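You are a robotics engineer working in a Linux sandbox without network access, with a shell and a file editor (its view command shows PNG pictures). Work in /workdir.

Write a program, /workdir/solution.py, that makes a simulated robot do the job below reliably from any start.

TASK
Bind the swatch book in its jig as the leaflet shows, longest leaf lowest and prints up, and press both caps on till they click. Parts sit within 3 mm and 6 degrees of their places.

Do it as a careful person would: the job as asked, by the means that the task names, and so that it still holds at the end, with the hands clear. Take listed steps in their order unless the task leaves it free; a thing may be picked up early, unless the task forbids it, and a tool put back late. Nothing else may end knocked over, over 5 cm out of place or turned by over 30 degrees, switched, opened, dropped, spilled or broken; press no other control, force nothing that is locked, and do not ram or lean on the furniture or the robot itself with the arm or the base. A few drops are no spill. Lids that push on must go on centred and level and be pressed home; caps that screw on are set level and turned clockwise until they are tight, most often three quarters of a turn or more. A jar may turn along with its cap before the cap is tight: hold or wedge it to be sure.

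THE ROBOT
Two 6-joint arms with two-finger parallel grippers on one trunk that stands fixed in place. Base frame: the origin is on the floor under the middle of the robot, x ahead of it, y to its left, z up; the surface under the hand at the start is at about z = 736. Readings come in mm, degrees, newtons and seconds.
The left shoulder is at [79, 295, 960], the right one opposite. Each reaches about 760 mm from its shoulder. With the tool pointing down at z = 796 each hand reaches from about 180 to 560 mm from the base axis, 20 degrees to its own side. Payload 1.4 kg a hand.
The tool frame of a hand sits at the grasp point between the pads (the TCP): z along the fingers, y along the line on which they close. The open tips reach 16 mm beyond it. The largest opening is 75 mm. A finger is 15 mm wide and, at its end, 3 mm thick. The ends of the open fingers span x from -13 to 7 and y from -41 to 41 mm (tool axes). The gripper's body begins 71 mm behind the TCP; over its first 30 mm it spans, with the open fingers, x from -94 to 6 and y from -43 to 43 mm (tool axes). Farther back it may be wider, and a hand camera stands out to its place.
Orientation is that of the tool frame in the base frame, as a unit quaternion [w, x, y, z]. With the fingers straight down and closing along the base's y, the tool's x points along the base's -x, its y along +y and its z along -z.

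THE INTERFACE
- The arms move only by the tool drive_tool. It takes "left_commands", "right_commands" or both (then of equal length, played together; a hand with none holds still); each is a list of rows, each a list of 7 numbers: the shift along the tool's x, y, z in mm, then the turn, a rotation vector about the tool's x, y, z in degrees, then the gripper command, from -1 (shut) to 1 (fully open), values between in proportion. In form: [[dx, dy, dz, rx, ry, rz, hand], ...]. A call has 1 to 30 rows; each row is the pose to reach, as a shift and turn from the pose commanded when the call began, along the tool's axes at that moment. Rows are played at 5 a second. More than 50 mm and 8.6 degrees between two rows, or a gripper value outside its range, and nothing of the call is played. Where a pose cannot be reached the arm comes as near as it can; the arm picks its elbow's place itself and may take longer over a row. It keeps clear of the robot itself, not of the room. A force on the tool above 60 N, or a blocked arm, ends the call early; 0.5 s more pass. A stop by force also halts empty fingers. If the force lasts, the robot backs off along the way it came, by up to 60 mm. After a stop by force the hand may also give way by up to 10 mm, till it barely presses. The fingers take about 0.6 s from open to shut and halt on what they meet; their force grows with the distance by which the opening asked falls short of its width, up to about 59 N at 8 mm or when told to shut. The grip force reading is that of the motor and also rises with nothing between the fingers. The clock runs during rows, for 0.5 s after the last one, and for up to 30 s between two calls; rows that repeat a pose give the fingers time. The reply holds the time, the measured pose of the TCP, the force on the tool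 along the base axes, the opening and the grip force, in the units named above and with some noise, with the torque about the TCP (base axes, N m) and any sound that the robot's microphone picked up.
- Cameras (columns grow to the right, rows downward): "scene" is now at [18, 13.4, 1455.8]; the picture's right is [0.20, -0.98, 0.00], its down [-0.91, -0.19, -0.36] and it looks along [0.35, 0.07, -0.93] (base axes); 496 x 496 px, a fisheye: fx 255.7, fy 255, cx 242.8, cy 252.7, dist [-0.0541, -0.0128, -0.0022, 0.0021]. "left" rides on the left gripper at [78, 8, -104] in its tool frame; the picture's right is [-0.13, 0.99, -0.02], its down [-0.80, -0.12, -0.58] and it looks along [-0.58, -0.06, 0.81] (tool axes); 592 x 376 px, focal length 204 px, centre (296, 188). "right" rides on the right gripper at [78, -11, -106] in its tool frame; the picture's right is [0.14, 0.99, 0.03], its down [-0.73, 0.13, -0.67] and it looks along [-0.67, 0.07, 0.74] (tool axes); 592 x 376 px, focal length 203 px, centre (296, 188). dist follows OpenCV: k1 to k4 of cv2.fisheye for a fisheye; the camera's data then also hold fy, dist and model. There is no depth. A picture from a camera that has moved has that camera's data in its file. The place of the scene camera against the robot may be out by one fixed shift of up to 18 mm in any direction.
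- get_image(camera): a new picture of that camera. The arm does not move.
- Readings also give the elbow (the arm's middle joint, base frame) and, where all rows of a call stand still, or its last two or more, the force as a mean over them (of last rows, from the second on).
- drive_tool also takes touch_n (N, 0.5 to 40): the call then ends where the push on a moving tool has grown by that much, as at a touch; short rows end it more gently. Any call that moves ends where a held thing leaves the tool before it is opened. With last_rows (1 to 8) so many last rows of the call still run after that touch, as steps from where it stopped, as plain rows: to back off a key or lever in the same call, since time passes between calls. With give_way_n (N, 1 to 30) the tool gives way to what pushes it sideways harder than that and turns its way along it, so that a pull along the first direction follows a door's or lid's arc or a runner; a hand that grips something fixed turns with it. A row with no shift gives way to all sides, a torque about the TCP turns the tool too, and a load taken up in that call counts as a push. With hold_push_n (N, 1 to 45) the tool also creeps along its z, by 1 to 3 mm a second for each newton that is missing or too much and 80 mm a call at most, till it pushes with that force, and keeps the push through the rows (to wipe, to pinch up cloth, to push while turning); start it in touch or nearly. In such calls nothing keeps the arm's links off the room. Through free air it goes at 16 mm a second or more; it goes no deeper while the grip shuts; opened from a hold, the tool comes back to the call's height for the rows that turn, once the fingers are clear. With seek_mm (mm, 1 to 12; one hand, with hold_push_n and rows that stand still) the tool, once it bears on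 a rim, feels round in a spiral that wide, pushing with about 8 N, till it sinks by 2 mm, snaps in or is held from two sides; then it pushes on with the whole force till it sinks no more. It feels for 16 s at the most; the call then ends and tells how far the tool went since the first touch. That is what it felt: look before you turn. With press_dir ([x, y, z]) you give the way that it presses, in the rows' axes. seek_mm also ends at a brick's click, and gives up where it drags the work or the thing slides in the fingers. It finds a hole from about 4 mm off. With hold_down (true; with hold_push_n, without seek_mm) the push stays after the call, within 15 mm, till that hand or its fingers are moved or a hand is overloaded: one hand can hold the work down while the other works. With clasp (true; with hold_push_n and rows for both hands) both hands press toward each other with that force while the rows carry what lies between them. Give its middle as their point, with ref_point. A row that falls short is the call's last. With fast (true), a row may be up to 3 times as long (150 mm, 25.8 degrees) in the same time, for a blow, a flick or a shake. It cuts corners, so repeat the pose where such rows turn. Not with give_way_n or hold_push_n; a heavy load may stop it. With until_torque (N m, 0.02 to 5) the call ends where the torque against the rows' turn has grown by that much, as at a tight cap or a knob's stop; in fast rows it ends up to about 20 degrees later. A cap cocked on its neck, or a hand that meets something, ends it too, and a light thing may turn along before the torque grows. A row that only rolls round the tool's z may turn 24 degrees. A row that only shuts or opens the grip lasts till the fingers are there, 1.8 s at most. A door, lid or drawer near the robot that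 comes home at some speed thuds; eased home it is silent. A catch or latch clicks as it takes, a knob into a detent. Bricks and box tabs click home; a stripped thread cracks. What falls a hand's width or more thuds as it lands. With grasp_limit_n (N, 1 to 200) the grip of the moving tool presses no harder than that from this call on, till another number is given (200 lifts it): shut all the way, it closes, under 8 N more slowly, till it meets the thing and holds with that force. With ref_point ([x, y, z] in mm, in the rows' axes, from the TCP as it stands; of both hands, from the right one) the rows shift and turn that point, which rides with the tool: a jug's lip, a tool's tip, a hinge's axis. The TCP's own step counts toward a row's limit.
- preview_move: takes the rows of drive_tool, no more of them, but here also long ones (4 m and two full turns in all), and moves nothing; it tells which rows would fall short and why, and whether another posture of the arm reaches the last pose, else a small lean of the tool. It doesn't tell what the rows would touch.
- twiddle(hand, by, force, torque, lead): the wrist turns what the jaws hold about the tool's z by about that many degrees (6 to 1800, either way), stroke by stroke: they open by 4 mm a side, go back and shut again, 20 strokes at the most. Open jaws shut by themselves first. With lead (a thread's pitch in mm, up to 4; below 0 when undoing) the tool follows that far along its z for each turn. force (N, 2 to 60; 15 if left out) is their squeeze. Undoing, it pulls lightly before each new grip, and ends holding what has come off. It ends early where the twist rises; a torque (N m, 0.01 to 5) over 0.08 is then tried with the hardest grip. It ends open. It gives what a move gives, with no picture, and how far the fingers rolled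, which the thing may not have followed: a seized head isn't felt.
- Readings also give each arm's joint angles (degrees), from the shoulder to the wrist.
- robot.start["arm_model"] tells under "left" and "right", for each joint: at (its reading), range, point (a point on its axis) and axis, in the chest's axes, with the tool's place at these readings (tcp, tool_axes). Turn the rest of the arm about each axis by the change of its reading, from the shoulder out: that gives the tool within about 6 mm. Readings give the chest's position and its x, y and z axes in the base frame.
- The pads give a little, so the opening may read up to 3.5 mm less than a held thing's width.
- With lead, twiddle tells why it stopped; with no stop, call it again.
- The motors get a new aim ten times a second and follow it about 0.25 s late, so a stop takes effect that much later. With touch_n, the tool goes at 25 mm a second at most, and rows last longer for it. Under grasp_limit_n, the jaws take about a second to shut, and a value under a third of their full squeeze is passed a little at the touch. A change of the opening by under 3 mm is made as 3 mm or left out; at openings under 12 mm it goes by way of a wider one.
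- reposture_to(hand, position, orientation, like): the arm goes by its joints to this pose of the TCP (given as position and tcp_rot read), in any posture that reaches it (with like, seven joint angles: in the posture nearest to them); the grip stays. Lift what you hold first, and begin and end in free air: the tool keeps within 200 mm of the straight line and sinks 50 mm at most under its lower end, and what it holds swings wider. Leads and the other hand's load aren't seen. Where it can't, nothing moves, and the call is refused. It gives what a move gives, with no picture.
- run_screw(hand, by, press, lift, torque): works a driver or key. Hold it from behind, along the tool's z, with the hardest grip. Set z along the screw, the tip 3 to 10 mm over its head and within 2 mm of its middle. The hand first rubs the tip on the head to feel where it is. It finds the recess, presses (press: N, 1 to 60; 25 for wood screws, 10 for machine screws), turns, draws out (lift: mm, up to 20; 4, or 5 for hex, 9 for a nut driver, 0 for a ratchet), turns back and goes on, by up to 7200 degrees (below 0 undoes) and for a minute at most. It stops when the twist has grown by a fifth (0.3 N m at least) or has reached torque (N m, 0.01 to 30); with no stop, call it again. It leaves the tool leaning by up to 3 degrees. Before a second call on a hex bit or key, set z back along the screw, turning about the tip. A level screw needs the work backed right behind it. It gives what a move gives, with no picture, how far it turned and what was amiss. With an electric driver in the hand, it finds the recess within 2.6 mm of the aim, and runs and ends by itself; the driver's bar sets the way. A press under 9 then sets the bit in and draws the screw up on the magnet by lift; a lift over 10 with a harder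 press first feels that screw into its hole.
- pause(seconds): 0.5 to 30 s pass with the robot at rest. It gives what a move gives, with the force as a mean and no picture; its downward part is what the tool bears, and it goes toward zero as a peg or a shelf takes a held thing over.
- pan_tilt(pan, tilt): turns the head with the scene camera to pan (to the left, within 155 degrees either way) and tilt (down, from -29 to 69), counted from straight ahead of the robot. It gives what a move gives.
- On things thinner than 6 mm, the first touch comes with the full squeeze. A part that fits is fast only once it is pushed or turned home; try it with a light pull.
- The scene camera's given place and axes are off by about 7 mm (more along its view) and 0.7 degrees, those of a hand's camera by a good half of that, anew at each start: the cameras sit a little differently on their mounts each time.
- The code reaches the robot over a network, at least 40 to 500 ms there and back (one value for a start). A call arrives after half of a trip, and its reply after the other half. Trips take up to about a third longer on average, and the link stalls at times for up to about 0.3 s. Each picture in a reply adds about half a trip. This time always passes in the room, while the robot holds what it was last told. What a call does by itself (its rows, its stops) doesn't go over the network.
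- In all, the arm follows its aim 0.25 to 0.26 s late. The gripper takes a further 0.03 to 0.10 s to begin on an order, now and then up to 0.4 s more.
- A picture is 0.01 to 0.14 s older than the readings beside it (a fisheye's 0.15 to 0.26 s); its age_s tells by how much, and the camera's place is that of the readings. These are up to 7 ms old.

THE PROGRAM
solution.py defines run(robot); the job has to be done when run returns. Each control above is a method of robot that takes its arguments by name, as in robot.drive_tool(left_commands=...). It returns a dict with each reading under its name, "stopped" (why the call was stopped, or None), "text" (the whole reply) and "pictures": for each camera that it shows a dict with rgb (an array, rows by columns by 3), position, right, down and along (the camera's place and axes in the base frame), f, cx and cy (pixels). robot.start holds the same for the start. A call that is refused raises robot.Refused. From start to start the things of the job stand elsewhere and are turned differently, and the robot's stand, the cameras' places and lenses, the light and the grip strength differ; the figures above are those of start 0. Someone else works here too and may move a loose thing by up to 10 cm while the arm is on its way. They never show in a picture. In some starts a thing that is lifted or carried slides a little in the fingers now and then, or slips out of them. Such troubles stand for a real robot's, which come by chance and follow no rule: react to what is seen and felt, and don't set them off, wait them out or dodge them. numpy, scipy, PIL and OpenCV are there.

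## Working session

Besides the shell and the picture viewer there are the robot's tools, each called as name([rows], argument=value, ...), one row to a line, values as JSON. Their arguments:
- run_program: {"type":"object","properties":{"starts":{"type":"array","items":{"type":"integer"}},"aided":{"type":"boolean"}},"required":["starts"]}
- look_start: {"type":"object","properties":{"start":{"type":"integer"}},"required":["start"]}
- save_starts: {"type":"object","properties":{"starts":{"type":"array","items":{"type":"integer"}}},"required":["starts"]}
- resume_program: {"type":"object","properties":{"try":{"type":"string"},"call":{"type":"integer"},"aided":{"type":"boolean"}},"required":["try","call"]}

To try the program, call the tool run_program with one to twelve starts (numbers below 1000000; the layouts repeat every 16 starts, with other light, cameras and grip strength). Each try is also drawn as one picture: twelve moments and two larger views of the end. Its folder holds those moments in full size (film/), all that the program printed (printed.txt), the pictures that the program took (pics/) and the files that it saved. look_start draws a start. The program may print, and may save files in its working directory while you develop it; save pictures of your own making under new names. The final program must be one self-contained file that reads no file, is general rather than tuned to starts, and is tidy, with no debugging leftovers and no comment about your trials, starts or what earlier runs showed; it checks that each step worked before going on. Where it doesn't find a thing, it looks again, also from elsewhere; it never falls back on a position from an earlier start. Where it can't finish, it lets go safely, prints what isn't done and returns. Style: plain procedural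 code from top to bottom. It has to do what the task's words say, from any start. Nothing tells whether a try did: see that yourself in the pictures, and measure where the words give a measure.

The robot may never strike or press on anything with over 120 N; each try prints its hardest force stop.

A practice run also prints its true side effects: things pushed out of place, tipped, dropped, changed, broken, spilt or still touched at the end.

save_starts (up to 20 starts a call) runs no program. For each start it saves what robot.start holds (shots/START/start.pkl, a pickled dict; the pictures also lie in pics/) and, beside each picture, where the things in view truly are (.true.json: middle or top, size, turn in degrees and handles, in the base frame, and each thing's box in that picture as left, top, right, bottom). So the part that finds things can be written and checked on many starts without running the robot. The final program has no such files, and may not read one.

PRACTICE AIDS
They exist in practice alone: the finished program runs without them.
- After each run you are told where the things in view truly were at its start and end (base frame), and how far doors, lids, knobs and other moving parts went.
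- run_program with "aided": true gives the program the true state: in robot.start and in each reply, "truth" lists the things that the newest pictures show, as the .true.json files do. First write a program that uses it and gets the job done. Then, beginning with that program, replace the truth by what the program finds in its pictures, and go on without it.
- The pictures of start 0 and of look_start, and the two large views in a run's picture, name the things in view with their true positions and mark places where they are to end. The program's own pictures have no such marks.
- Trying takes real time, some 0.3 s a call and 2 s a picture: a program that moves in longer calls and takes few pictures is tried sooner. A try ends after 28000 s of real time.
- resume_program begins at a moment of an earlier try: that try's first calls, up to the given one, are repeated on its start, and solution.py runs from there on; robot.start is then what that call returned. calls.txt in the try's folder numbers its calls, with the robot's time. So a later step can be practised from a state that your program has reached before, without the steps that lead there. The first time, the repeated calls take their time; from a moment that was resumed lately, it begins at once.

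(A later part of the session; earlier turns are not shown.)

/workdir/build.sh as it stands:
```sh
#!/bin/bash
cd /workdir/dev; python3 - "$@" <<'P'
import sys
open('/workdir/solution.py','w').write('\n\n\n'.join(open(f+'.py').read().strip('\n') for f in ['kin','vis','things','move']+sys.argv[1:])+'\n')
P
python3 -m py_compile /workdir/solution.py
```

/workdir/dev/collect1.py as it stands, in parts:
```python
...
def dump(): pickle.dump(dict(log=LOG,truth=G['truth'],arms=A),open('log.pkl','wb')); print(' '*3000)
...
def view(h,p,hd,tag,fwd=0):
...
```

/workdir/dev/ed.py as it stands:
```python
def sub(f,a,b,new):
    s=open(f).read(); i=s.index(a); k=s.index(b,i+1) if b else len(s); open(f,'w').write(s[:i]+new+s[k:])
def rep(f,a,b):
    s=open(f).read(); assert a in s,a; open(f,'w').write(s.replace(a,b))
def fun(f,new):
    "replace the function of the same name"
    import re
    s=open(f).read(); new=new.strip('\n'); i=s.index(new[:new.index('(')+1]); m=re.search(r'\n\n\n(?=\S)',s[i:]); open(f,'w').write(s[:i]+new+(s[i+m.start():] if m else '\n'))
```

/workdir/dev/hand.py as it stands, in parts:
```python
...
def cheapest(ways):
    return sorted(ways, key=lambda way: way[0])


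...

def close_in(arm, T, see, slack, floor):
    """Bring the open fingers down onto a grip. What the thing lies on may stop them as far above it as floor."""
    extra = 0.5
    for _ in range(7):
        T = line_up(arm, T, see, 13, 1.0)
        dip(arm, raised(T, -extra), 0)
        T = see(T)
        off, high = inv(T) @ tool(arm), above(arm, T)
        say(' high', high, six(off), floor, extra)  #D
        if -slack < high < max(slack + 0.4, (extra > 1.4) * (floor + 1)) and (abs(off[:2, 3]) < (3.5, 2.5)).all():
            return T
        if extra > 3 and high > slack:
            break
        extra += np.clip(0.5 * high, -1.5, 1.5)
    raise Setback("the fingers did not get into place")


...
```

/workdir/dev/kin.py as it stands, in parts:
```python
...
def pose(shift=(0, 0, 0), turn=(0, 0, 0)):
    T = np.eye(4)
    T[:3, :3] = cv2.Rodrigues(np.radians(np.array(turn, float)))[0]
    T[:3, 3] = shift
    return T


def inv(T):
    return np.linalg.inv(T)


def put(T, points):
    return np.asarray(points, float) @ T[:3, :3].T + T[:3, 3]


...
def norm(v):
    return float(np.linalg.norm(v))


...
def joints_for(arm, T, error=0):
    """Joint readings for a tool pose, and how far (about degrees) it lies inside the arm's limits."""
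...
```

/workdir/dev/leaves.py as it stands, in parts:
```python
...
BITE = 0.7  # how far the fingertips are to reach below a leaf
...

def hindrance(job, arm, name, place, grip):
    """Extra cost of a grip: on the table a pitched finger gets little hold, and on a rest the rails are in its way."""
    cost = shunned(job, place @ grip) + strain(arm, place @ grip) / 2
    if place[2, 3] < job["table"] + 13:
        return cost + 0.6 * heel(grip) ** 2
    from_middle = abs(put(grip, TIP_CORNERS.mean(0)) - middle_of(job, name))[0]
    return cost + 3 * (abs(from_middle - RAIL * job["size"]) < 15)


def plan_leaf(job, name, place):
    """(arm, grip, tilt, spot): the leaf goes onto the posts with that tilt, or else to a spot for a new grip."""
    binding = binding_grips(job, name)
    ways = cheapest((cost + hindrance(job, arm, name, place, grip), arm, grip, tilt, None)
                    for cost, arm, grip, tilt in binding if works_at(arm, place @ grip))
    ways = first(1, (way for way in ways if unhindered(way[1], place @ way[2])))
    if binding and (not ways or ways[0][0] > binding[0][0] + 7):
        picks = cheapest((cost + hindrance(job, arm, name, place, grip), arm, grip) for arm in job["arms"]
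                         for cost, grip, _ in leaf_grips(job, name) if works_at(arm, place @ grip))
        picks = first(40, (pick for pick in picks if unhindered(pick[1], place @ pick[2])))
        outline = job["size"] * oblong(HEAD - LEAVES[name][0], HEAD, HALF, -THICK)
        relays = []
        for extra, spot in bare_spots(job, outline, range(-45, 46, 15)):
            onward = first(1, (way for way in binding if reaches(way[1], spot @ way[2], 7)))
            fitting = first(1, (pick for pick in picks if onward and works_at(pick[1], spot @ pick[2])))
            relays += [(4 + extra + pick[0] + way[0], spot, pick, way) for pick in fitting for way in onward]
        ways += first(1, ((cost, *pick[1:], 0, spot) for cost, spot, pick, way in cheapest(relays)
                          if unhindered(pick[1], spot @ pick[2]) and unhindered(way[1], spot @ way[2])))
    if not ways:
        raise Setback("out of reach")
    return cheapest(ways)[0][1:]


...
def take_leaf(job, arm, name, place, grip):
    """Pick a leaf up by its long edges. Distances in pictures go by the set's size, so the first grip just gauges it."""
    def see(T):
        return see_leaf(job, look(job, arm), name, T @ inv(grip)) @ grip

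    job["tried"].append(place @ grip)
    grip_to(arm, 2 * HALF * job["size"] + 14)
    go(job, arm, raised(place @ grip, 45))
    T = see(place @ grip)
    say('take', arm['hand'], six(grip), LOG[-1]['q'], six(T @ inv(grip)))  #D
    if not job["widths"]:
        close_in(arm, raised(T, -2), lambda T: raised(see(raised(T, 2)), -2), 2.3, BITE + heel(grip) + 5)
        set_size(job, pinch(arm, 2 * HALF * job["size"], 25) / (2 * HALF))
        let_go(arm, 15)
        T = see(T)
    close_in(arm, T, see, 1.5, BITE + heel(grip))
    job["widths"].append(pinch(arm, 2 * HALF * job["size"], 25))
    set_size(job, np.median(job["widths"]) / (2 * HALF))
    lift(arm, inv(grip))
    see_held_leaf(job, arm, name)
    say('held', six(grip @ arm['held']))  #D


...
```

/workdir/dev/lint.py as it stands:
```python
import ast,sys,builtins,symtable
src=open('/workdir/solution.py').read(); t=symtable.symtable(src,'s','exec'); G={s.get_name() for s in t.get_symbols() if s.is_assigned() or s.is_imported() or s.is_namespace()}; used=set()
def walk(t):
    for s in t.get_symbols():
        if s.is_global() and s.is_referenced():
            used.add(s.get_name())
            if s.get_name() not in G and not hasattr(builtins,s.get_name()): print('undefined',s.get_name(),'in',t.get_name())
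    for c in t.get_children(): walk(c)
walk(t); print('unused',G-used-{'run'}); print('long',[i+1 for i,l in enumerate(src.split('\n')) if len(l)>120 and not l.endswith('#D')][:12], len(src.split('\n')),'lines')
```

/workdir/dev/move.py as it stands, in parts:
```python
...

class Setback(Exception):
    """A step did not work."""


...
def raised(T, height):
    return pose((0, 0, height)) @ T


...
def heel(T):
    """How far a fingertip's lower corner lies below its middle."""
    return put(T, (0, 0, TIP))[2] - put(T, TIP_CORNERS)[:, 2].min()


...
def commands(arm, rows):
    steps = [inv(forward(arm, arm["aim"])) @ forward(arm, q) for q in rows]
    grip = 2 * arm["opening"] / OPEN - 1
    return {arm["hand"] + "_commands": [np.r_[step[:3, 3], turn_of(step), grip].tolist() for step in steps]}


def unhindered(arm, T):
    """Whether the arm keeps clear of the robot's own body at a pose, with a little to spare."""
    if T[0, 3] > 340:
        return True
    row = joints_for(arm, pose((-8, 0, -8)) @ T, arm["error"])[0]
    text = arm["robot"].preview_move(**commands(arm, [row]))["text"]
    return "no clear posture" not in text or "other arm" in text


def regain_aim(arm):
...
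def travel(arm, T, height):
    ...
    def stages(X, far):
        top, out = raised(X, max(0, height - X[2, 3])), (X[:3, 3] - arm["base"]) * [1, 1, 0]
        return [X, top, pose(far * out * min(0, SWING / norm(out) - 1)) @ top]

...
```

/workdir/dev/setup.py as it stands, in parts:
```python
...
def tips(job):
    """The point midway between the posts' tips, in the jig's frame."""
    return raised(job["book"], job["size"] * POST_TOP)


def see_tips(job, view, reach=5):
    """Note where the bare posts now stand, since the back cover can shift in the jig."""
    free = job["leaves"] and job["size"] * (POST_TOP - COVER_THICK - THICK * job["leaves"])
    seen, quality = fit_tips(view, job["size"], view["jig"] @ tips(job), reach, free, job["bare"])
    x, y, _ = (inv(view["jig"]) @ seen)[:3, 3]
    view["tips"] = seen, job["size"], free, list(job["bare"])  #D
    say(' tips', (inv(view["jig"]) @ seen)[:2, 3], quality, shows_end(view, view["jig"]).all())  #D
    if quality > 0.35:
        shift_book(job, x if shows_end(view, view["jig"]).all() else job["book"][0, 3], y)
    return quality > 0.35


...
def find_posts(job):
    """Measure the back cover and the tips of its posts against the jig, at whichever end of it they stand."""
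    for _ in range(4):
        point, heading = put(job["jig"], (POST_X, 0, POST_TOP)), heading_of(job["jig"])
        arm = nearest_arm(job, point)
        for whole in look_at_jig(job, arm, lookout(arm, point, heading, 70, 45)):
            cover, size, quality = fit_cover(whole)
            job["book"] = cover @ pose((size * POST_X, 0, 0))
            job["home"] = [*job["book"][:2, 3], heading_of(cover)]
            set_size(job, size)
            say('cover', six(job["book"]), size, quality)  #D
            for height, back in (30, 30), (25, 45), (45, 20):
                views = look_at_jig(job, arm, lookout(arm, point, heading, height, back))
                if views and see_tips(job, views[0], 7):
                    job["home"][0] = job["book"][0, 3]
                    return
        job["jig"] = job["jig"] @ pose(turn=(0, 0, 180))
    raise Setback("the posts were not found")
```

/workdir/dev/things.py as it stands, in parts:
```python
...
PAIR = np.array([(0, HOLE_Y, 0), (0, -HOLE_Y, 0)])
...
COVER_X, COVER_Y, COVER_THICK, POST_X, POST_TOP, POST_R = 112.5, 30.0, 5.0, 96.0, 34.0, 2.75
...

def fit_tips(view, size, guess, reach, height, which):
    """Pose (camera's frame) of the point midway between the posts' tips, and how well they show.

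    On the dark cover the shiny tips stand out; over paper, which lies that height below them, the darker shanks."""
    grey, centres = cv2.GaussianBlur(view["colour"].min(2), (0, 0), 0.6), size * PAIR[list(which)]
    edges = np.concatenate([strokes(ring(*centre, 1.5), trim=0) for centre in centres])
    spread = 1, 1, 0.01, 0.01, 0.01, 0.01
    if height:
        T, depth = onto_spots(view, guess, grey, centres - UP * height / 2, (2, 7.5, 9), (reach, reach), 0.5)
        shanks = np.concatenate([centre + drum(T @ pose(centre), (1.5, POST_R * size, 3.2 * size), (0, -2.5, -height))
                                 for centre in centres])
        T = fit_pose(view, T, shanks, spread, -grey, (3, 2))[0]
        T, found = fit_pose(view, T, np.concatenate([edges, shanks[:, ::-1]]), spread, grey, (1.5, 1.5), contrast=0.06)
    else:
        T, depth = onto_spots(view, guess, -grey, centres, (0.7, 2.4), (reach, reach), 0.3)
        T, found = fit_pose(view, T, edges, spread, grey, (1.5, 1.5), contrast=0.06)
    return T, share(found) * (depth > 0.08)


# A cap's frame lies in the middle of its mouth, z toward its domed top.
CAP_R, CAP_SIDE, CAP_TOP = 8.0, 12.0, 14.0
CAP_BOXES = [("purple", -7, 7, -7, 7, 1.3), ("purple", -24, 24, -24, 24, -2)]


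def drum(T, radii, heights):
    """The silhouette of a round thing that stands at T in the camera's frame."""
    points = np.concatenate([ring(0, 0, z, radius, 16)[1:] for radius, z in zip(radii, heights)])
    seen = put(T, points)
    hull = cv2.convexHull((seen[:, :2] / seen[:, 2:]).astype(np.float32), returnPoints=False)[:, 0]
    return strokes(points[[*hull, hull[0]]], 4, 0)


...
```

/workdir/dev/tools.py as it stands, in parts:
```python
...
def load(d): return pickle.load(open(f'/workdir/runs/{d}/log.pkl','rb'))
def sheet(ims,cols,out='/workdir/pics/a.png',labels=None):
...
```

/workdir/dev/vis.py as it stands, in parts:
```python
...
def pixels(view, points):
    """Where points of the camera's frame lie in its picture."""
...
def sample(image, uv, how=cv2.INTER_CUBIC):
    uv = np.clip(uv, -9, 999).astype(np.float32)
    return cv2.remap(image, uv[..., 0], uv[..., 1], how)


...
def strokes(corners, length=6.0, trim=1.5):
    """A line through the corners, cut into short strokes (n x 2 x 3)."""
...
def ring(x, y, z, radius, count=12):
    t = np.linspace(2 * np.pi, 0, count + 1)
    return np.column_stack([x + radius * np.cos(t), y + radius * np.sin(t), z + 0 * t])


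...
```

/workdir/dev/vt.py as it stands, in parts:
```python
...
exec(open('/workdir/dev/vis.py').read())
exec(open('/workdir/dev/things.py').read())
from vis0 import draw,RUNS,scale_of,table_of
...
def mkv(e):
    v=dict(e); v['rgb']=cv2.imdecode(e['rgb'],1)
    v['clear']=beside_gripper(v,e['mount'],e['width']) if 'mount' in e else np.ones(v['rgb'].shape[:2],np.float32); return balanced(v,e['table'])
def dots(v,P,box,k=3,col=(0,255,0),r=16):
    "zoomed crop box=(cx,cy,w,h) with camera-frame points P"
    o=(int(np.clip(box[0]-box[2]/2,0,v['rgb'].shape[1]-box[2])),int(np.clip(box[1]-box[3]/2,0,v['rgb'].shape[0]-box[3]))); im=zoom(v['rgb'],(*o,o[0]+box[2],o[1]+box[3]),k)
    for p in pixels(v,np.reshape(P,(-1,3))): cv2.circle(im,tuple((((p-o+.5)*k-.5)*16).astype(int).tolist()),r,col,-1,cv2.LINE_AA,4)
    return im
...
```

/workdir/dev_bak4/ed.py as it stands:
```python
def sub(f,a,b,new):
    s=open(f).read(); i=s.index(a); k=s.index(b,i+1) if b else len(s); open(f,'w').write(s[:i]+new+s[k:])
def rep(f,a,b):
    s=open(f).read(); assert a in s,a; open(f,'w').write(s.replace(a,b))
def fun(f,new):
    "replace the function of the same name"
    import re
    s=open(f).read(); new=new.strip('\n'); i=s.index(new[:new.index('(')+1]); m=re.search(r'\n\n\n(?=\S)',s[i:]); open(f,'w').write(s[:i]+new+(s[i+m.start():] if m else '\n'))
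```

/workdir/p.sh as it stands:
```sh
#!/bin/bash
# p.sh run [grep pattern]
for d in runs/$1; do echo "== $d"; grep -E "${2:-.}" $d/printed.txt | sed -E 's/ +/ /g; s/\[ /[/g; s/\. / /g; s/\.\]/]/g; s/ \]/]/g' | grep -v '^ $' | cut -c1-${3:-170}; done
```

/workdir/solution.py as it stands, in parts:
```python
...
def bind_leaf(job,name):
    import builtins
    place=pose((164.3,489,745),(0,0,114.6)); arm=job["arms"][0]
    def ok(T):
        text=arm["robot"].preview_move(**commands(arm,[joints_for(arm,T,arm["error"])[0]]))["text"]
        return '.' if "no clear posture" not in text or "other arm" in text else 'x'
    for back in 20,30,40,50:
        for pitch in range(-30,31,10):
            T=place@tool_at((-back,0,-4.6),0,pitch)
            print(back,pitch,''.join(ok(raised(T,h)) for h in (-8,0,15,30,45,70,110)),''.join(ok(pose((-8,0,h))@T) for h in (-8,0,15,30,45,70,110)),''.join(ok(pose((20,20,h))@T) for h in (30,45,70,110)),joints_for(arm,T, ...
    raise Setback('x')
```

```bash
cd /workdir; ./p.sh '030*'
```

```text
== runs/030_start1602
#0 CHECKPOINT zigzag leaf
20 -30 xxxxxxx xxxxxxx xxxx [66 24 139 37 21 138] -20
20 -20 xxxxxxx xxxxxxx xxxx [60 17 146 27 15 130] -12
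20 -10 xxxxxxx xxxxxxx xxxx [52 12 152 18 8 121] -3
20 0 xxxxxx xxxxxx xx. [43 10 157 11 -1 112] -4
20 10 xxxxxx xxxxxx xx. [34 12 160 4 -11 102] -7
20 20 xxxxxxx xxxxxxx xx. [25 17 161 -1 -21 93] -8
20 30 xxxxxxx xxxxxxx xxx [16 25 159 -3 -31 83] -6
30 -30 xxxxxxx xxxxxxx xxxx [64 23 140 36 21 136] -18
30 -20 xxxxxxx xxxxxxx xxxx [58 16 148 26 16 127] -9
30 -10 xxxxxx xxxxxxx xx. [50 11 154 18 8 118] -1
30 0 xxxxxx xxxxxx xx. [40 9 158 10 -1 109] -5
30 10 xxxxxxx xxxxxxx xx. [31 12 160 4 -11 99] -7
30 20 xxxxxxx xxxxxxx xx. [21 17 161 1 -21 89] -8
30 30 xxxxxxx xxxxxxx xx. [13 26 158 -0 -30 80] -5
40 -30 xxxxxxx xxxxxxx xxxx [62 21 142 34 22 134] -16
40 -20 xxxxxxx xxxxxxx xxxx [55 15 149 25 16 125] -7
40 -10 xxxxxxx xxxxxxx xx. [47 10 155 17 8 115] -2
40 0 xxxxxxx xxxxxxx xx. [37 9 159 10 -1 106] -6
40 10 xxxxxxx xxxxxxx xx. [27 12 160 5 -11 96] -7
40 20 xxxxxxx xxxxxxx xx. [18 18 160 2 -21 86] -7
40 30 xxxxxxx xxxxxxx xx. [10 26 157 2 -30 76] -4
50 -30 xxxxxxx xxxxxxx xxxx [60 20 144 33 23 132] -14
50 -20 xxxxxxx xxxxxxx xxxx [53 14 151 24 16 122] -4
50 -10 xxxxxxx xxxxxxx xx. [44 9 156 16 8 112] -3
50 0 xxxxxxx xxxxxxx xx. [34 9 159 10 -1 102] -6
50 10 xxxxxxx xxxxxxx xx. [24 12 160 6 -11 92] -7
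50 20 xxxxxxx xxxxxxx xx. [15 18 159 3 -21 82] -6
50 30 xxxxxxx xxxxxxx ... [7 26 156 4 -30 73] -3
Stopped: x Not in place: zigzag leaf, title cover, a cap, a cap.
```

```bash
cd /workdir; sed -i "s/return '.' if/return 'o' if/; s/tool_at((-back,0,-4.6),0,pitch)/tool_at((-back,0,-4.6),180,pitch)/; s/for back in 20,30,40,50:/for back in 20,40,60,80:/" solution.py
```

```text
(no output)
```

resume_program(try="029_start1602", call=385, aided=true)

```text
start 1602: the program ran to its end; ended at 678 s after 507 calls; force stops 0; side effects: none; picture: runs/031_start1602/film.png
truly, at the start (base frame, mm): floral swatch leaf middle [289.0, 464.0, 757.0], turned -73.0 degrees; striped swatch leaf middle [372.0, -198.0, 759.0], turned 75.0 degrees; spotted swatch leaf middle [376.0, 493.0, 754.0], turned -72.0 degrees; zigzag swatch leaf middle [202.0, 438.0, 750.0], turned -75.0 degrees; title cover middle [465.0, -223.0, 759.0], turned 68.0 degrees; post cap middle [443.0, 72.0, 744.0], turned -15.0 degrees; post cap middle [281.0, 13.0, 744.0], turned 123.0 degrees; long leaf rest middle [346.0, 455.0, 746.0], turned -108.0 degrees; short leaf rest middle [417.0, -210.0, 747.0], turned -105.0 degrees; back cover middle [371.0, 123.0, 760.0], turned -83.0 degrees
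truly, at the end (base frame, mm): floral swatch leaf middle [370.0, 126.0, 750.0], turned -83.0 degrees; striped swatch leaf middle [368.0, 143.0, 754.0], turned -83.0 degrees; spotted swatch leaf middle [366.0, 161.0, 758.0], turned -83.0 degrees; zigzag swatch leaf middle [195.0, 439.0, 741.0], turned -67.0 degrees; title cover middle [465.0, -223.0, 759.0], turned 68.0 degrees; long leaf rest middle [350.0, 455.0, 746.0], turned -109.0 degrees; short leaf rest middle [416.0, -210.0, 747.0], turned -105.0 degrees
```

```bash
cd /workdir; ./p.sh '031*'
```

```text
== runs/031_start1602
#0 CHECKPOINT zigzag leaf
20 -30 xxxxxxo xxxxxxo xxoo [41 9 161 -2 -29 -69] -8
20 -20 xxxxxxo xxxxxxo oooo [50 9 158 2 -19 -61] -5
20 -10 xxxxxoo xxxxxoo oooo [58 12 153 8 -9 -54] 0
20 0 ooooooo ooooooo oooo [64 17 146 14 -1 -48] 7
20 10 ooooooo ooooooo oooo [70 24 139 22 6 -42] 14
20 20 ooooooo ooooooo oooo [74 32 131 30 12 -36] 22
20 30 ooooooo ooooooo oooo [77 41 123 39 16 -31] 30
40 -30 xxxxxxx xxxxxxx xxoo [35 8 161 2 -30 -76] -8
40 -20 xxxxxxx xxxxxxx xxoo [44 7 159 4 -19 -66] -6
40 -10 xxxxxxx xxxxxxx xxoo [53 10 155 8 -10 -58] -2
40 0 xxxxxxo xxxxxxo oooo [60 15 149 13 -1 -52] 4
40 10 xxxxoxo oxxooxo oooo [66 22 143 20 6 -45] 10
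40 20 oooooxx oooooxx oooo [71 30 135 27 12 -39] 18
40 30 oooooxx oooooxx oooo [74 39 127 36 17 -33] 26
60 -30 xxxxxxx xxxxxxx xooo [28 8 161 6 -31 -83] -8
60 -20 xxxxxxx xxxxxxx xxoo [38 7 160 6 -20 -73] -7
60 -10 xxxxxxx xxxxxxx xxoo [48 9 157 8 -10 -64] -4
60 0 xxxxxxx xxxxxxx xxoo [56 13 152 12 -1 -56] 1
60 10 xxxxxxx xxxxxxx oooo [63 20 146 18 7 -49] 7
60 20 xxxxxxx xxxxxxx oooo [68 28 139 25 13 -42] 14
60 30 ooxxxxx ooxxxxx oooo [72 37 132 33 18 -36] 21
80 -30 xxxxxxo xxxxxxx xooo [22 9 160 10 -31 -91] -7
80 -20 xxxxxxo xxxxxxx xooo [32 6 160 8 -21 -79] -7
80 -10 xxxxxxx xxxxxxx xxoo [42 8 158 9 -10 -69] -5
80 0 xxxxxxx xxxxxxx xxoo [51 12 155 11 -1 -61] -2
80 10 xxxxxxx xxxxxxx xxoo [58 18 149 16 7 -53] 4
80 20 xxxxxxx xxxxxxx xxxo [64 26 143 22 14 -46] 10
80 30 xxxxxxx xxxxxxx xxxo [69 35 136 29 20 -39] 17
Stopped: x Not in place: zigzag leaf, title cover, a cap, a cap.
```

```bash
cd /workdir/dev; python3 - <<'P'
from ed import *
fun('move.py','''
def unhindered(arm, T):
    """Whether the arm keeps clear of the robot's own body at a pose and above it, with a little to spare."""
    if T[0, 3] > 340:
        return True
    rows = [joints_for(arm, pose((-8, 0, height)) @ T, arm["error"])[0] for height in (-8, 10, 25, 40, 55)]
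    text = arm["robot"].preview_move(**commands(arm, rows))["text"]
    return "no clear posture" not in text or "other arm" in text and "body" not in text
''')
rep('move.py','''        top, out = raised(X, max(0, height - X[2, 3])), (X[:3, 3] - arm["base"]) * [1, 1, 0]
''','''        rise, out = max(0, height - X[2, 3]), (X[:3, 3] - arm["base"]) * [1, 1, 0]
        top = pose((0.6 * rise * (X[0, 3] < NEAR), 0, rise)) @ X
''')
rep('move.py','''

class Setback''','''NEAR = 280.0  # nearer than this, a rising hand may meet the robot's body


class Setback''')
rep('hand.py','def close_in(arm, T, see, slack, floor):','def close_in(arm, T, see, slack, floor, extra=0.5):')
rep('hand.py','''    """Bring the open fingers down onto a grip. What the thing lies on may stop them as far above it as floor."""
    extra = 0.5
''','''    """Bring the open fingers down onto a grip, aiming extra below it.

    What the thing lies on may stop them as far above the grip as floor."""
''')
rep('hand.py','(extra > 1.4) * (floor + 1))','(extra > 1.4) * (floor + min(extra, 3)))')
rep('leaves.py','close_in(arm, T, see, 1.5, BITE + heel(grip))','close_in(arm, T, see, 1.5, BITE + heel(grip), 2.5 if lies_low(job, T @ inv(grip)) else 0.5)')
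rep('leaves.py','''def hindrance(''','''def lies_low(job, place):
    return place[2, 3] < job["table"] + 13


def hindrance(''')
rep('leaves.py','if place[2, 3] < job["table"] + 13:\n        return cost','if lies_low(job, place):\n        return cost')
rep('leaves.py','''        relays = []
''','''        relays, binding = [], cheapest((cost + 0.6 * heel(way[1]) ** 2, *way) for cost, *way in binding)
''')
P
grep -n -B3 -A3 '^NEAR' move.py
cat > t_tips2.py <<'E'
from vt import *
import os,sys
if not os.path.exists('/tmp/tips.pkl') or 'new' in sys.argv:
    V=[]
    for d in sorted(glob.glob('/workdir/runs/0[2-9][0-9]_*/log.pkl')):
        r=d.split('/')[-2]
        if r<'021': continue
        V+=[dict(e,run=r) for e in load(r)['log'] if 'tips' in e and len(e['tips'])==4]
    pickle.dump(V,open('/tmp/tips.pkl','wb'))
V=pickle.load(open('/tmp/tips.pkl','rb')); print(len(V),{e['run'] for e in V})
rng=np.random.default_rng(0); ims=[];lab=[]; Q=[]
for e in V:
    v=mkv(e); T,s,free,which=e['tips']; book=e['book'][0] if 'book' in e else None
    g=v['jig']@raised(book,s*POST_TOP) if book is not None else T
    R=[fit_tips(v,s,g@pose((*rng.uniform(-2.5,2.5,2)*(k>0),0)),5,free,which) for k in range(4)]
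    P=np.array([(inv(g)@r[0])[:2,3] for r in R]); q=[r[1] for r in R]; sp=np.ptp(P,axis=0).max(); Q.append(q[0])
    if sp>.6 or min(q)<.45:
        print(e['run'],e['n'],round(free),which,P.round(1).tolist(),np.round(q,2)); ims.append(dots(v,np.concatenate([put(r[0],s*PAIR) for r in R]),(*pixels(v,g[:3,3]),70,46),3)); lab.append(e['run'][9:]+' %d'%e['n'])
print(np.percentile(Q,[0,5,25,50,75]))
if ims: sheet(ims[:24],6,labels=lab)
E
python3 -W ignore t_tips2.py
```

```text
10-RANGE = np.array([[-140, -85, 10, -89, -89, -119.5], [140, 110, 165, 89, 89, 119.5]])
11-STIFFNESS = np.array([80, 76, 76, 11, 10, 10]) * 1000.0
12-SWING = 330.0  # this close to its base, a hand swings clear of what stands at the back of the table
13:NEAR = 280.0  # nearer than this, a rising hand may meet the robot's body
14-
15-
16-class Setback(Exception):Traceback (most recent call last):
  File "/workdir/dev/t_tips2.py", line 8, in <module>
    V+=[dict(e,run=r) for e in load(r)['log'] if 'tips' in e and len(e['tips'])==4]
                               ~~~~~~~^^^^^^^
TypeError: list indices must be integers or slices, not str
```

```bash
cd /workdir/dev; sed -i "s/if r<'021': continue/if r<'021' or '024'<=r<'027': continue/" t_tips2.py; python3 -W ignore t_tips2.py | cut -c1-150
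```

```text
200 {'022_start15', '023_start6', '029_start1608', '029_start1605', '021_start1', '029_start1602', '023_start7', '027_start11', '022_start0', '029_sta
021_start1 150 24 [0, 1] [[0.2, 0.2], [0.2, 0.3], [0.2, 0.2], [0.3, 0.2]] [0.46 0.49 0.46 0.45]
021_start1 549 9 [0, 1] [[0.2, -0.1], [0.2, -0.1], [0.2, -0.0], [0.2, -0.0]] [0.41 0.41 0.41 0.41]
022_start13 279 17 [0, 1] [[0.2, 0.1], [0.2, 0.1], [0.2, 0.1], [0.2, 0.1]] [0.42 0.42 0.42 0.42]
023_start11 411 22 [0, 1] [[5.2, 0.1], [5.0, 0.1], [0.3, 0.0], [5.1, 0.1]] [0. 0. 0. 0.]
023_start11 470 22 [0, 1] [[0.3, -3.8], [-1.5, -3.8], [1.8, 8.7], [1.8, 8.7]] [0. 0. 0. 0.]
023_start11 520 22 [0, 1] [[-2.4, -3.4], [-2.4, -3.4], [-2.4, -3.4], [-2.4, -3.4]] [0. 0. 0. 0.]
023_start11 549 22 [0, 1] [[-2.9, -3.3], [-5.8, -3.5], [-2.9, -3.3], [3.3, 7.2]] [0. 0. 0. 0.]
023_start11 581 22 [0, 1] [[1.1, -3.5], [1.2, -3.5], [0.5, -3.7], [1.2, -3.5]] [0. 0. 0. 0.]
023_start11 590 22 [0, 1] [[3.1, -3.4], [-7.1, -3.8], [1.8, 8.5], [1.8, 5.5]] [0. 0. 0. 0.]
023_start11 615 22 [0, 1] [[3.9, 4.1], [5.6, 6.8], [1.5, 5.6], [6.0, 6.7]] [0. 0. 0. 0.]
023_start11 642 22 [0, 1] [[2.7, -3.3], [2.9, -3.3], [-0.2, -3.6], [2.4, -3.3]] [0. 0. 0. 0.]
023_start11 663 22 [0, 1] [[-0.3, -3.6], [5.5, 6.8], [-0.3, -3.6], [-0.3, -3.6]] [0. 0. 0. 0.]
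023_start15 109 0 [0, 1] [[-0.9, 0.7], [-0.8, 0.5], [-0.7, 0.4], [-0.8, 0.5]] [0.38 0.42 0.5  0.38]
023_start15 258 23 [0, 1] [[0.3, -0.3], [0.3, -0.3], [0.3, -0.3], [0.3, -0.3]] [0.45 0.45 0.45 0.46]
023_start15 345 19 [0, 1] [[0.4, -1.0], [0.7, -1.3], [0.5, -1.1], [-2.6, -4.1]] [0.44 0.43 0.43 0.19]
023_start15 384 19 [0, 1] [[-3.3, -2.9], [-3.3, -2.9], [-3.3, -2.9], [-3.3, -2.9]] [0.4 0.4 0.4 0.4]
023_start15 465 19 [0, 1] [[0.6, -0.4], [0.6, -0.4], [0.7, -0.4], [0.7, -0.4]] [0.43 0.44 0.42 0.42]
023_start15 517 19 [0, 1] [[-0.1, -0.3], [-0.1, -0.3], [-0.1, -0.3], [-0.1, -0.3]] [0.42 0.4  0.42 0.42]
023_start15 578 19 [0, 1] [[3.3, 4.1], [3.3, 4.1], [3.3, 4.1], [3.3, 4.1]] [0. 0. 0. 0.]
023_start15 619 19 [0, 1] [[-0.4, 0.4], [-3.7, -2.2], [-0.4, 0.4], [-3.8, -2.0]] [0.5  0.22 0.51 0.22]
023_start15 662 19 [0, 1] [[-3.1, -2.8], [-3.2, -2.8], [-3.0, -3.0], [-3.2, -2.7]] [0. 0. 0. 0.]
023_start2 138 25 [0, 1] [[-3.5, 0.1], [-3.5, 0.1], [-3.4, 0.1], [-3.5, 0.1]] [0.32 0.32 0.32 0.32]
023_start3 137 24 [0, 1] [[-1.6, 1.2], [-1.6, 1.2], [3.0, 0.4], [-1.6, 1.2]] [0.12 0.12 0.59 0.12]
023_start3 177 20 [0, 1] [[-1.1, -1.3], [-1.1, -1.4], [-1.1, -1.4], [-1.1, -1.4]] [0.25 0.24 0.21 0.25]
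023_start3 196 16 [0, 1] [[-1.4, -3.4], [-1.9, -3.2], [-0.9, -3.6], [-0.9, -3.6]] [0.1  0.07 0.07 0.07]
023_start3 239 16 [0, 1] [[-3.3, 1.3], [-3.3, 1.3], [-3.3, 1.3], [-3.3, 1.3]] [0.19 0.19 0.19 0.19]
023_start3 328 13 [0, 1] [[-1.2, -0.9], [0.4, -2.5], [-1.9, 0.2], [-1.9, 0.3]] [0.1  0.09 0.15 0.  ]
023_start3 337 13 [0, 1] [[-4.4, -1.3], [-4.5, -1.2], [-4.4, -1.3], [-4.4, -1.3]] [0.12 0.12 0.12 0.12]
023_start6 189 21 [0, 1] [[-0.8, -1.2], [-0.8, -1.2], [-0.9, -1.1], [-0.8, -1.2]] [0.14 0.16 0.14 0.14]
023_start7 345 16 [0, 1] [[4.4, 0.6], [-3.6, -2.0], [4.4, 0.6], [4.4, 0.6]] [0.49 0.   0.49 0.49]
027_start11 65 0 [0, 1] [[0.5, -0.4], [0.5, -0.4], [0.5, -0.4], [0.6, -0.6]] [0.46 0.   0.   0.5 ]
027_start11 230 22 [0, 1] [[0.4, -0.6], [0.4, -0.6], [0.4, -0.6], [0.4, -0.6]] [0.42 0.42 0.42 0.42]
027_start11 265 22 [0, 1] [[-5.5, 1.6], [-5.5, 1.6], [-3.4, 0.4], [-3.5, 0.4]] [0.   0.21 0.   0.  ]
027_start11 324 18 [0, 1] [[2.6, -2.3], [2.6, -2.3], [0.3, -0.4], [0.3, -0.4]] [0.1  0.1  0.46 0.46]
027_start11 401 14 [0, 1] [[3.0, -2.8], [3.6, -1.6], [3.6, -1.6], [3.5, -1.6]] [0.09 0.13 0.13 0.15]
027_start12 337 13 [0, 1] [[0.3, -0.3], [0.3, -0.4], [0.3, -0.3], [0.3, -0.3]] [0.38 0.37 0.4  0.38]
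029_start1602 187 25 [0, 1] [[-5.0, -0.3], [-5.0, -0.4], [-5.0, -0.4], [-5.0, -0.4]] [0.45 0.42 0.42 0.42]
029_start1602 203 25 [0, 1] [[-0.1, 1.6], [-0.1, 1.6], [-0.1, 1.6], [-0.1, 1.6]] [0.25 0.26 0.25 0.26]
029_start1602 221 25 [0, 1] [[4.3, 1.1], [4.3, 1.1], [4.3, 1.1], [4.3, 1.1]] [0.   0.   0.61 0.  ]
029_start1602 237 25 [0, 1] [[4.2, 1.1], [-4.7, 2.0], [4.2, 1.1], [-4.7, 1.9]] [0.   0.   0.66 0.  ]
029_start1602 281 25 [0, 1] [[4.5, -0.1], [4.5, -0.1], [-4.7, 0.2], [4.5, -0.1]] [0. 0. 0. 0.]
029_start1602 300 25 [0, 1] [[0.4, 1.5], [2.3, 0.7], [-1.4, -0.6], [4.4, -0.2]] [0. 0. 0. 0.]
029_start1602 316 25 [0, 1] [[3.2, 0.2], [-3.4, 2.3], [3.2, 0.1], [-1.9, 1.7]] [0. 0. 0. 0.]
029_start1602 333 21 [0, 1] [[4.2, -0.1], [4.2, -0.1], [4.2, -0.1], [4.2, -0.1]] [0.78 0.78 0.78 0.  ]
029_start1605 450 13 [0, 1] [[-3.8, -1.7], [-5.5, 0.4], [-3.8, -1.7], [0.2, 0.4]] [0.18 0.09 0.15 0.6 ]
029_start1608 63 0 [0, 1] [[1.7, 1.3], [1.8, 1.2], [2.2, 1.0], [2.8, 0.8]] [0. 0. 0. 0.]
029_start1608 202 20 [0, 1] [[-0.9, -1.4], [-0.9, -1.4], [-0.9, -1.4], [-0.9, -1.4]] [0.22 0.22 0.22 0.22]
029_start1608 221 20 [0, 1] [[-0.5, -0.4], [-0.6, -0.4], [-1.3, -0.4], [-0.7, -0.4]] [0.65 0.61 0.29 0.56]
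029_start1608 334 13 [0, 1] [[-0.1, -0.0], [-0.1, -0.0], [-0.1, -0.0], [-0.1, -0.0]] [0.44 0.44 0.44 0.44]
029_start1608 371 13 [0, 1] [[-3.5, 0.9], [-3.5, 0.9], [-3.5, 0.9], [-3.5, 0.8]] [0.29 0.31 0.31 0.31]
029_start1608 383 13 [0, 1] [[0.4, 0.0], [0.4, 0.0], [0.4, 0.0], [0.4, 0.0]] [0.4  0.41 0.4  0.38]
029_start1608 400 13 [0, 1] [[0.8, -0.4], [0.8, -0.4], [0.8, -0.4], [0.8, -0.4]] [0.34 0.34 0.34 0.34]
[0.   0.   0.47 0.62 0.71]
```

View /workdir/pics/a.png

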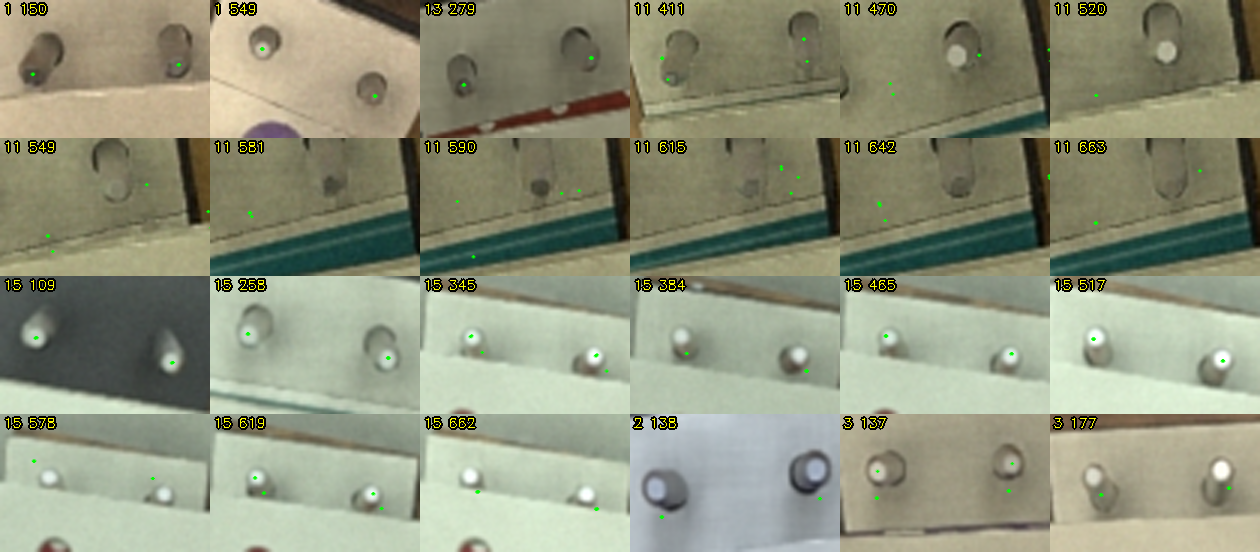

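```bash
cd /workdir/dev; cp things.py things_old.py; python3 - <<'P'
from ed import *
fun('things.py','''
def fit_tips(view, size, guess, reach, height, which):
    """Pose (camera's frame) of the point midway between the posts' tips, and how well they show.

    The posts are brighter than the back cover, and darker than paper that lies this height below their tips. The shiny
    tips themselves may be either."""
    grey = np.log(cv2.GaussianBlur(view["colour"].mean(2), (0, 0), 0.5) + 0.1)
    gradient = np.dstack(np.gradient(grey)[::-1]) * view["clear"][..., None]
    gradient /= np.hypot(np.linalg.norm(gradient, axis=2, keepdims=True), GK)
    shifts = np.array([(x, y, 0) for x, y in itertools.product(np.arange(-reach, reach + 0.1, 0.2), repeat=2)])

    def darker_within(edges):
        ends = pixels(view, put(guess, edges))
        normal = (ends[:, 1] - ends[:, 0])[:, ::-1] * [1, -1]
        found = sample(gradient, pixels(view, put(guess, shifts[:, None] + edges.mean(1))), cv2.INTER_LINEAR)
        return (found * normal).sum((1, 2)) / np.linalg.norm(normal, axis=1).sum()

    score, shape = -0.01 * np.linalg.norm(shifts, axis=1), size * np.array([1.5, POST_R, 3.2 if height else POST_R])
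    for centre in size * PAIR[list(which)]:
        shank = darker_within(centre + drum(guess @ pose(centre), shape, (0, -2.5, -height or -10), 1))
        tip = darker_within(strokes(ring(*centre, shape[0]), trim=0))
        score = score + (0.6 * shank + 0.4 * abs(tip) if height else -0.5 * (shank + tip)) / len(which)
    view["second"] = score[np.linalg.norm(shifts - shifts[score.argmax()], axis=1) > 1.6].max()  #D
    return guess @ pose(shifts[score.argmax()]), score.max()
''')
rep('things.py','def drum(T, radii, heights):','def drum(T, radii, heights, length=4):')
rep('things.py','return strokes(points[[*hull, hull[0]]], 4, 0)','return strokes(points[[*hull, hull[0]]], length, 0)')
P
cat > t_tips3.py <<'E'
from vt import *
import vt,sys,time
V=pickle.load(open('/tmp/tips.pkl','rb')); V=[(e,mkv(e)) for e in V]
for gk in map(float,sys.argv[1:]):
  vt.GK=gk; R=[]; t=time.time()
  for e,v in V:
    T,s,free,which=e['tips']; book=e['book'][0] if 'book' in e else None
    g=v['jig']@raised(book,s*POST_TOP) if book is not None else T
    N,q=fit_tips(v,s,g,6,free,which); R.append((q,v['second'],norm((N-T)[:3,3]),e['run']=='023_start11' and e['n']>460,dots(v,put(N,s*PAIR),(*pixels(v,g[:3,3]),70,46),3),e['run'][9:]+' %d %.2f %.2f'%(e['n'],q,v['second'])))
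  A=np.array([r[:4] for r in R]); ok=A[:,3]==0
  print(gk,'q',np.percentile(A[ok,0],[0,2,10,50]),'margin',np.percentile(A[ok,0]-A[ok,1],[0,2,10,50]),'false',A[~ok,0].max(),'second max',A[ok,1].max(),'diff',np.percentile(A[ok,2],[50,75,85]),time.time()-t)
R=[r for r in R if not r[3]]; W=sorted(R,key=lambda r:r[0]-r[1])[:18]; W+=[r for r in sorted(R,key=lambda r:r[0]) if r[5] not in [w[5] for w in W]][:6]
sheet([r[4] for r in W],6,labels=[r[5] for r in W])
E
python3 -W ignore t_tips3.py .015 .1 .04
```

```text
0.015 q [0.31 0.45 0.55 0.74] margin [0.   0.02 0.08 0.21] false 0.4178095438601956 second max 0.7012479935266083 diff [0.27 0.46 0.88] 6.500147819519043
0.1 q [0.15 0.26 0.39 0.57] margin [0.   0.03 0.11 0.25] false 0.2563730600455749 second max 0.5979266652652679 diff [0.2  0.34 0.57] 6.435535669326782
0.04 q [0.22 0.36 0.51 0.69] margin [0.01 0.03 0.12 0.25] false 0.33156920757839015 second max 0.6677637240985674 diff [0.26 0.45 0.76] 6.460834980010986
```

View /workdir/pics/a.png

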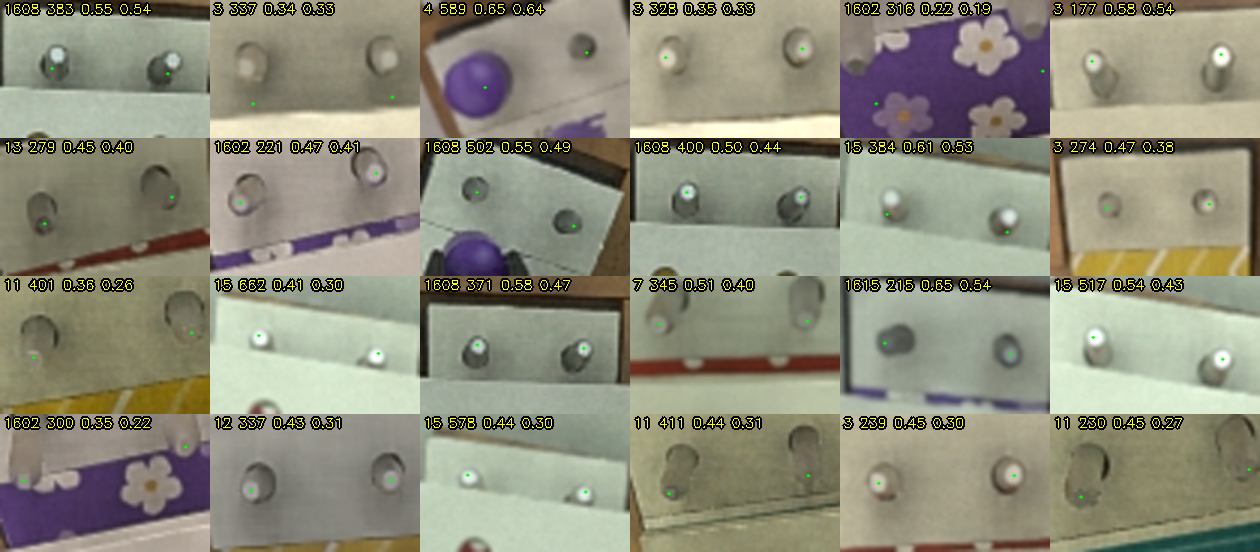

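```bash
cd /workdir/dev; sed -i 's/0.6 \* shank + 0.4 \* abs(tip) if height/0.7 * shank + np.maximum(-0.6 * tip, 0.25 * tip) if height/' things.py; python3 -W ignore t_tips3.py .04 .15 .08
```

```text
0.04 q [0.26 0.47 0.67 0.86] margin [0.   0.13 0.22 0.39] false 0.32108770951247884 second max 0.6677637240985674 diff [0.25 0.43 0.65] 6.311723947525024
0.15 q [0.16 0.28 0.42 0.63] margin [0.01 0.11 0.19 0.31] false 0.23933732378502656 second max 0.5232153105710273 diff [0.2  0.31 0.45] 6.366052865982056
0.08 q [0.21 0.37 0.56 0.77] margin [0.02 0.14 0.21 0.37] false 0.2798061303365405 second max 0.630111321902334 diff [0.21 0.33 0.53] 6.546887159347534
```

View /workdir/pics/a.png

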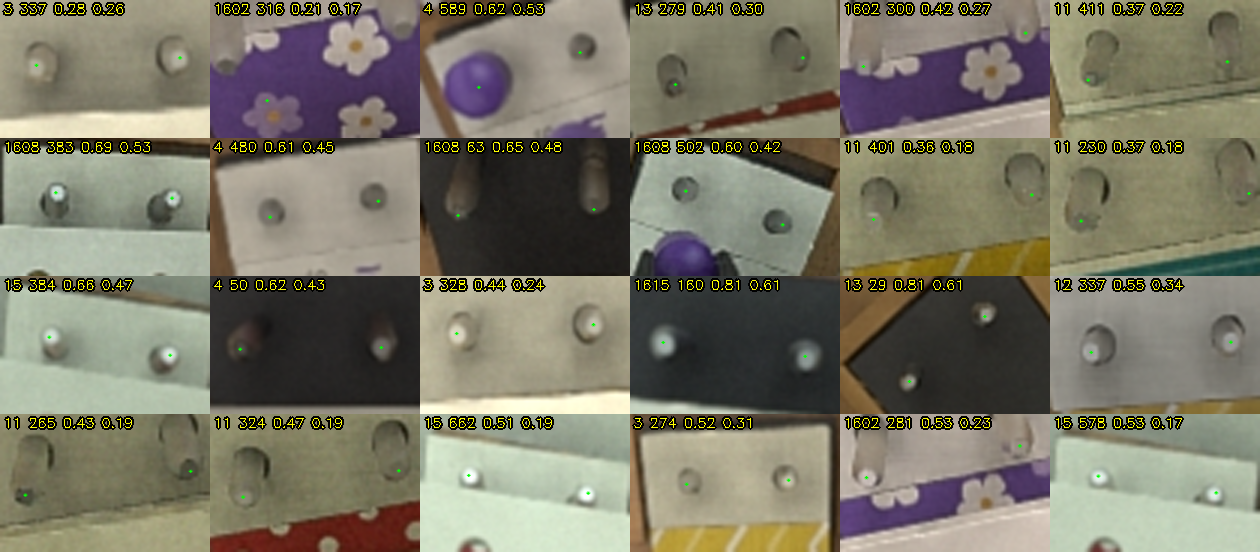

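```bash
cd /workdir/dev; python3 - <<'P'
from ed import *
rep('things.py',', GK)',', 0.08)')
rep('things.py','''    view["second"] = score[np.linalg.norm(shifts - shifts[score.argmax()], axis=1) > 1.6].max()  #D
    return guess @ pose(shifts[score.argmax()]), score.max()''','''    best = shifts[score.argmax()]
    rival = score[np.linalg.norm(shifts - best, axis=1) > 1.6].max()
    return guess @ pose(best), min(score.max(), 4 * (score.max() - rival))''')
rep('setup.py','def see_tips(job, view, reach=5):','def see_tips(job, view, reach=8):')
rep('setup.py','see_tips(job, views[0], 7)','see_tips(job, views[0])')
P
cd ..; ./build.sh setup hand leaves caps job dbg && python3 dev/lint.py
```

```text
unused set()
long [488, 529, 1028, 1166, 1238, 1413, 1427, 1495, 1596, 1600, 1602, 1606] 1639 lines
```

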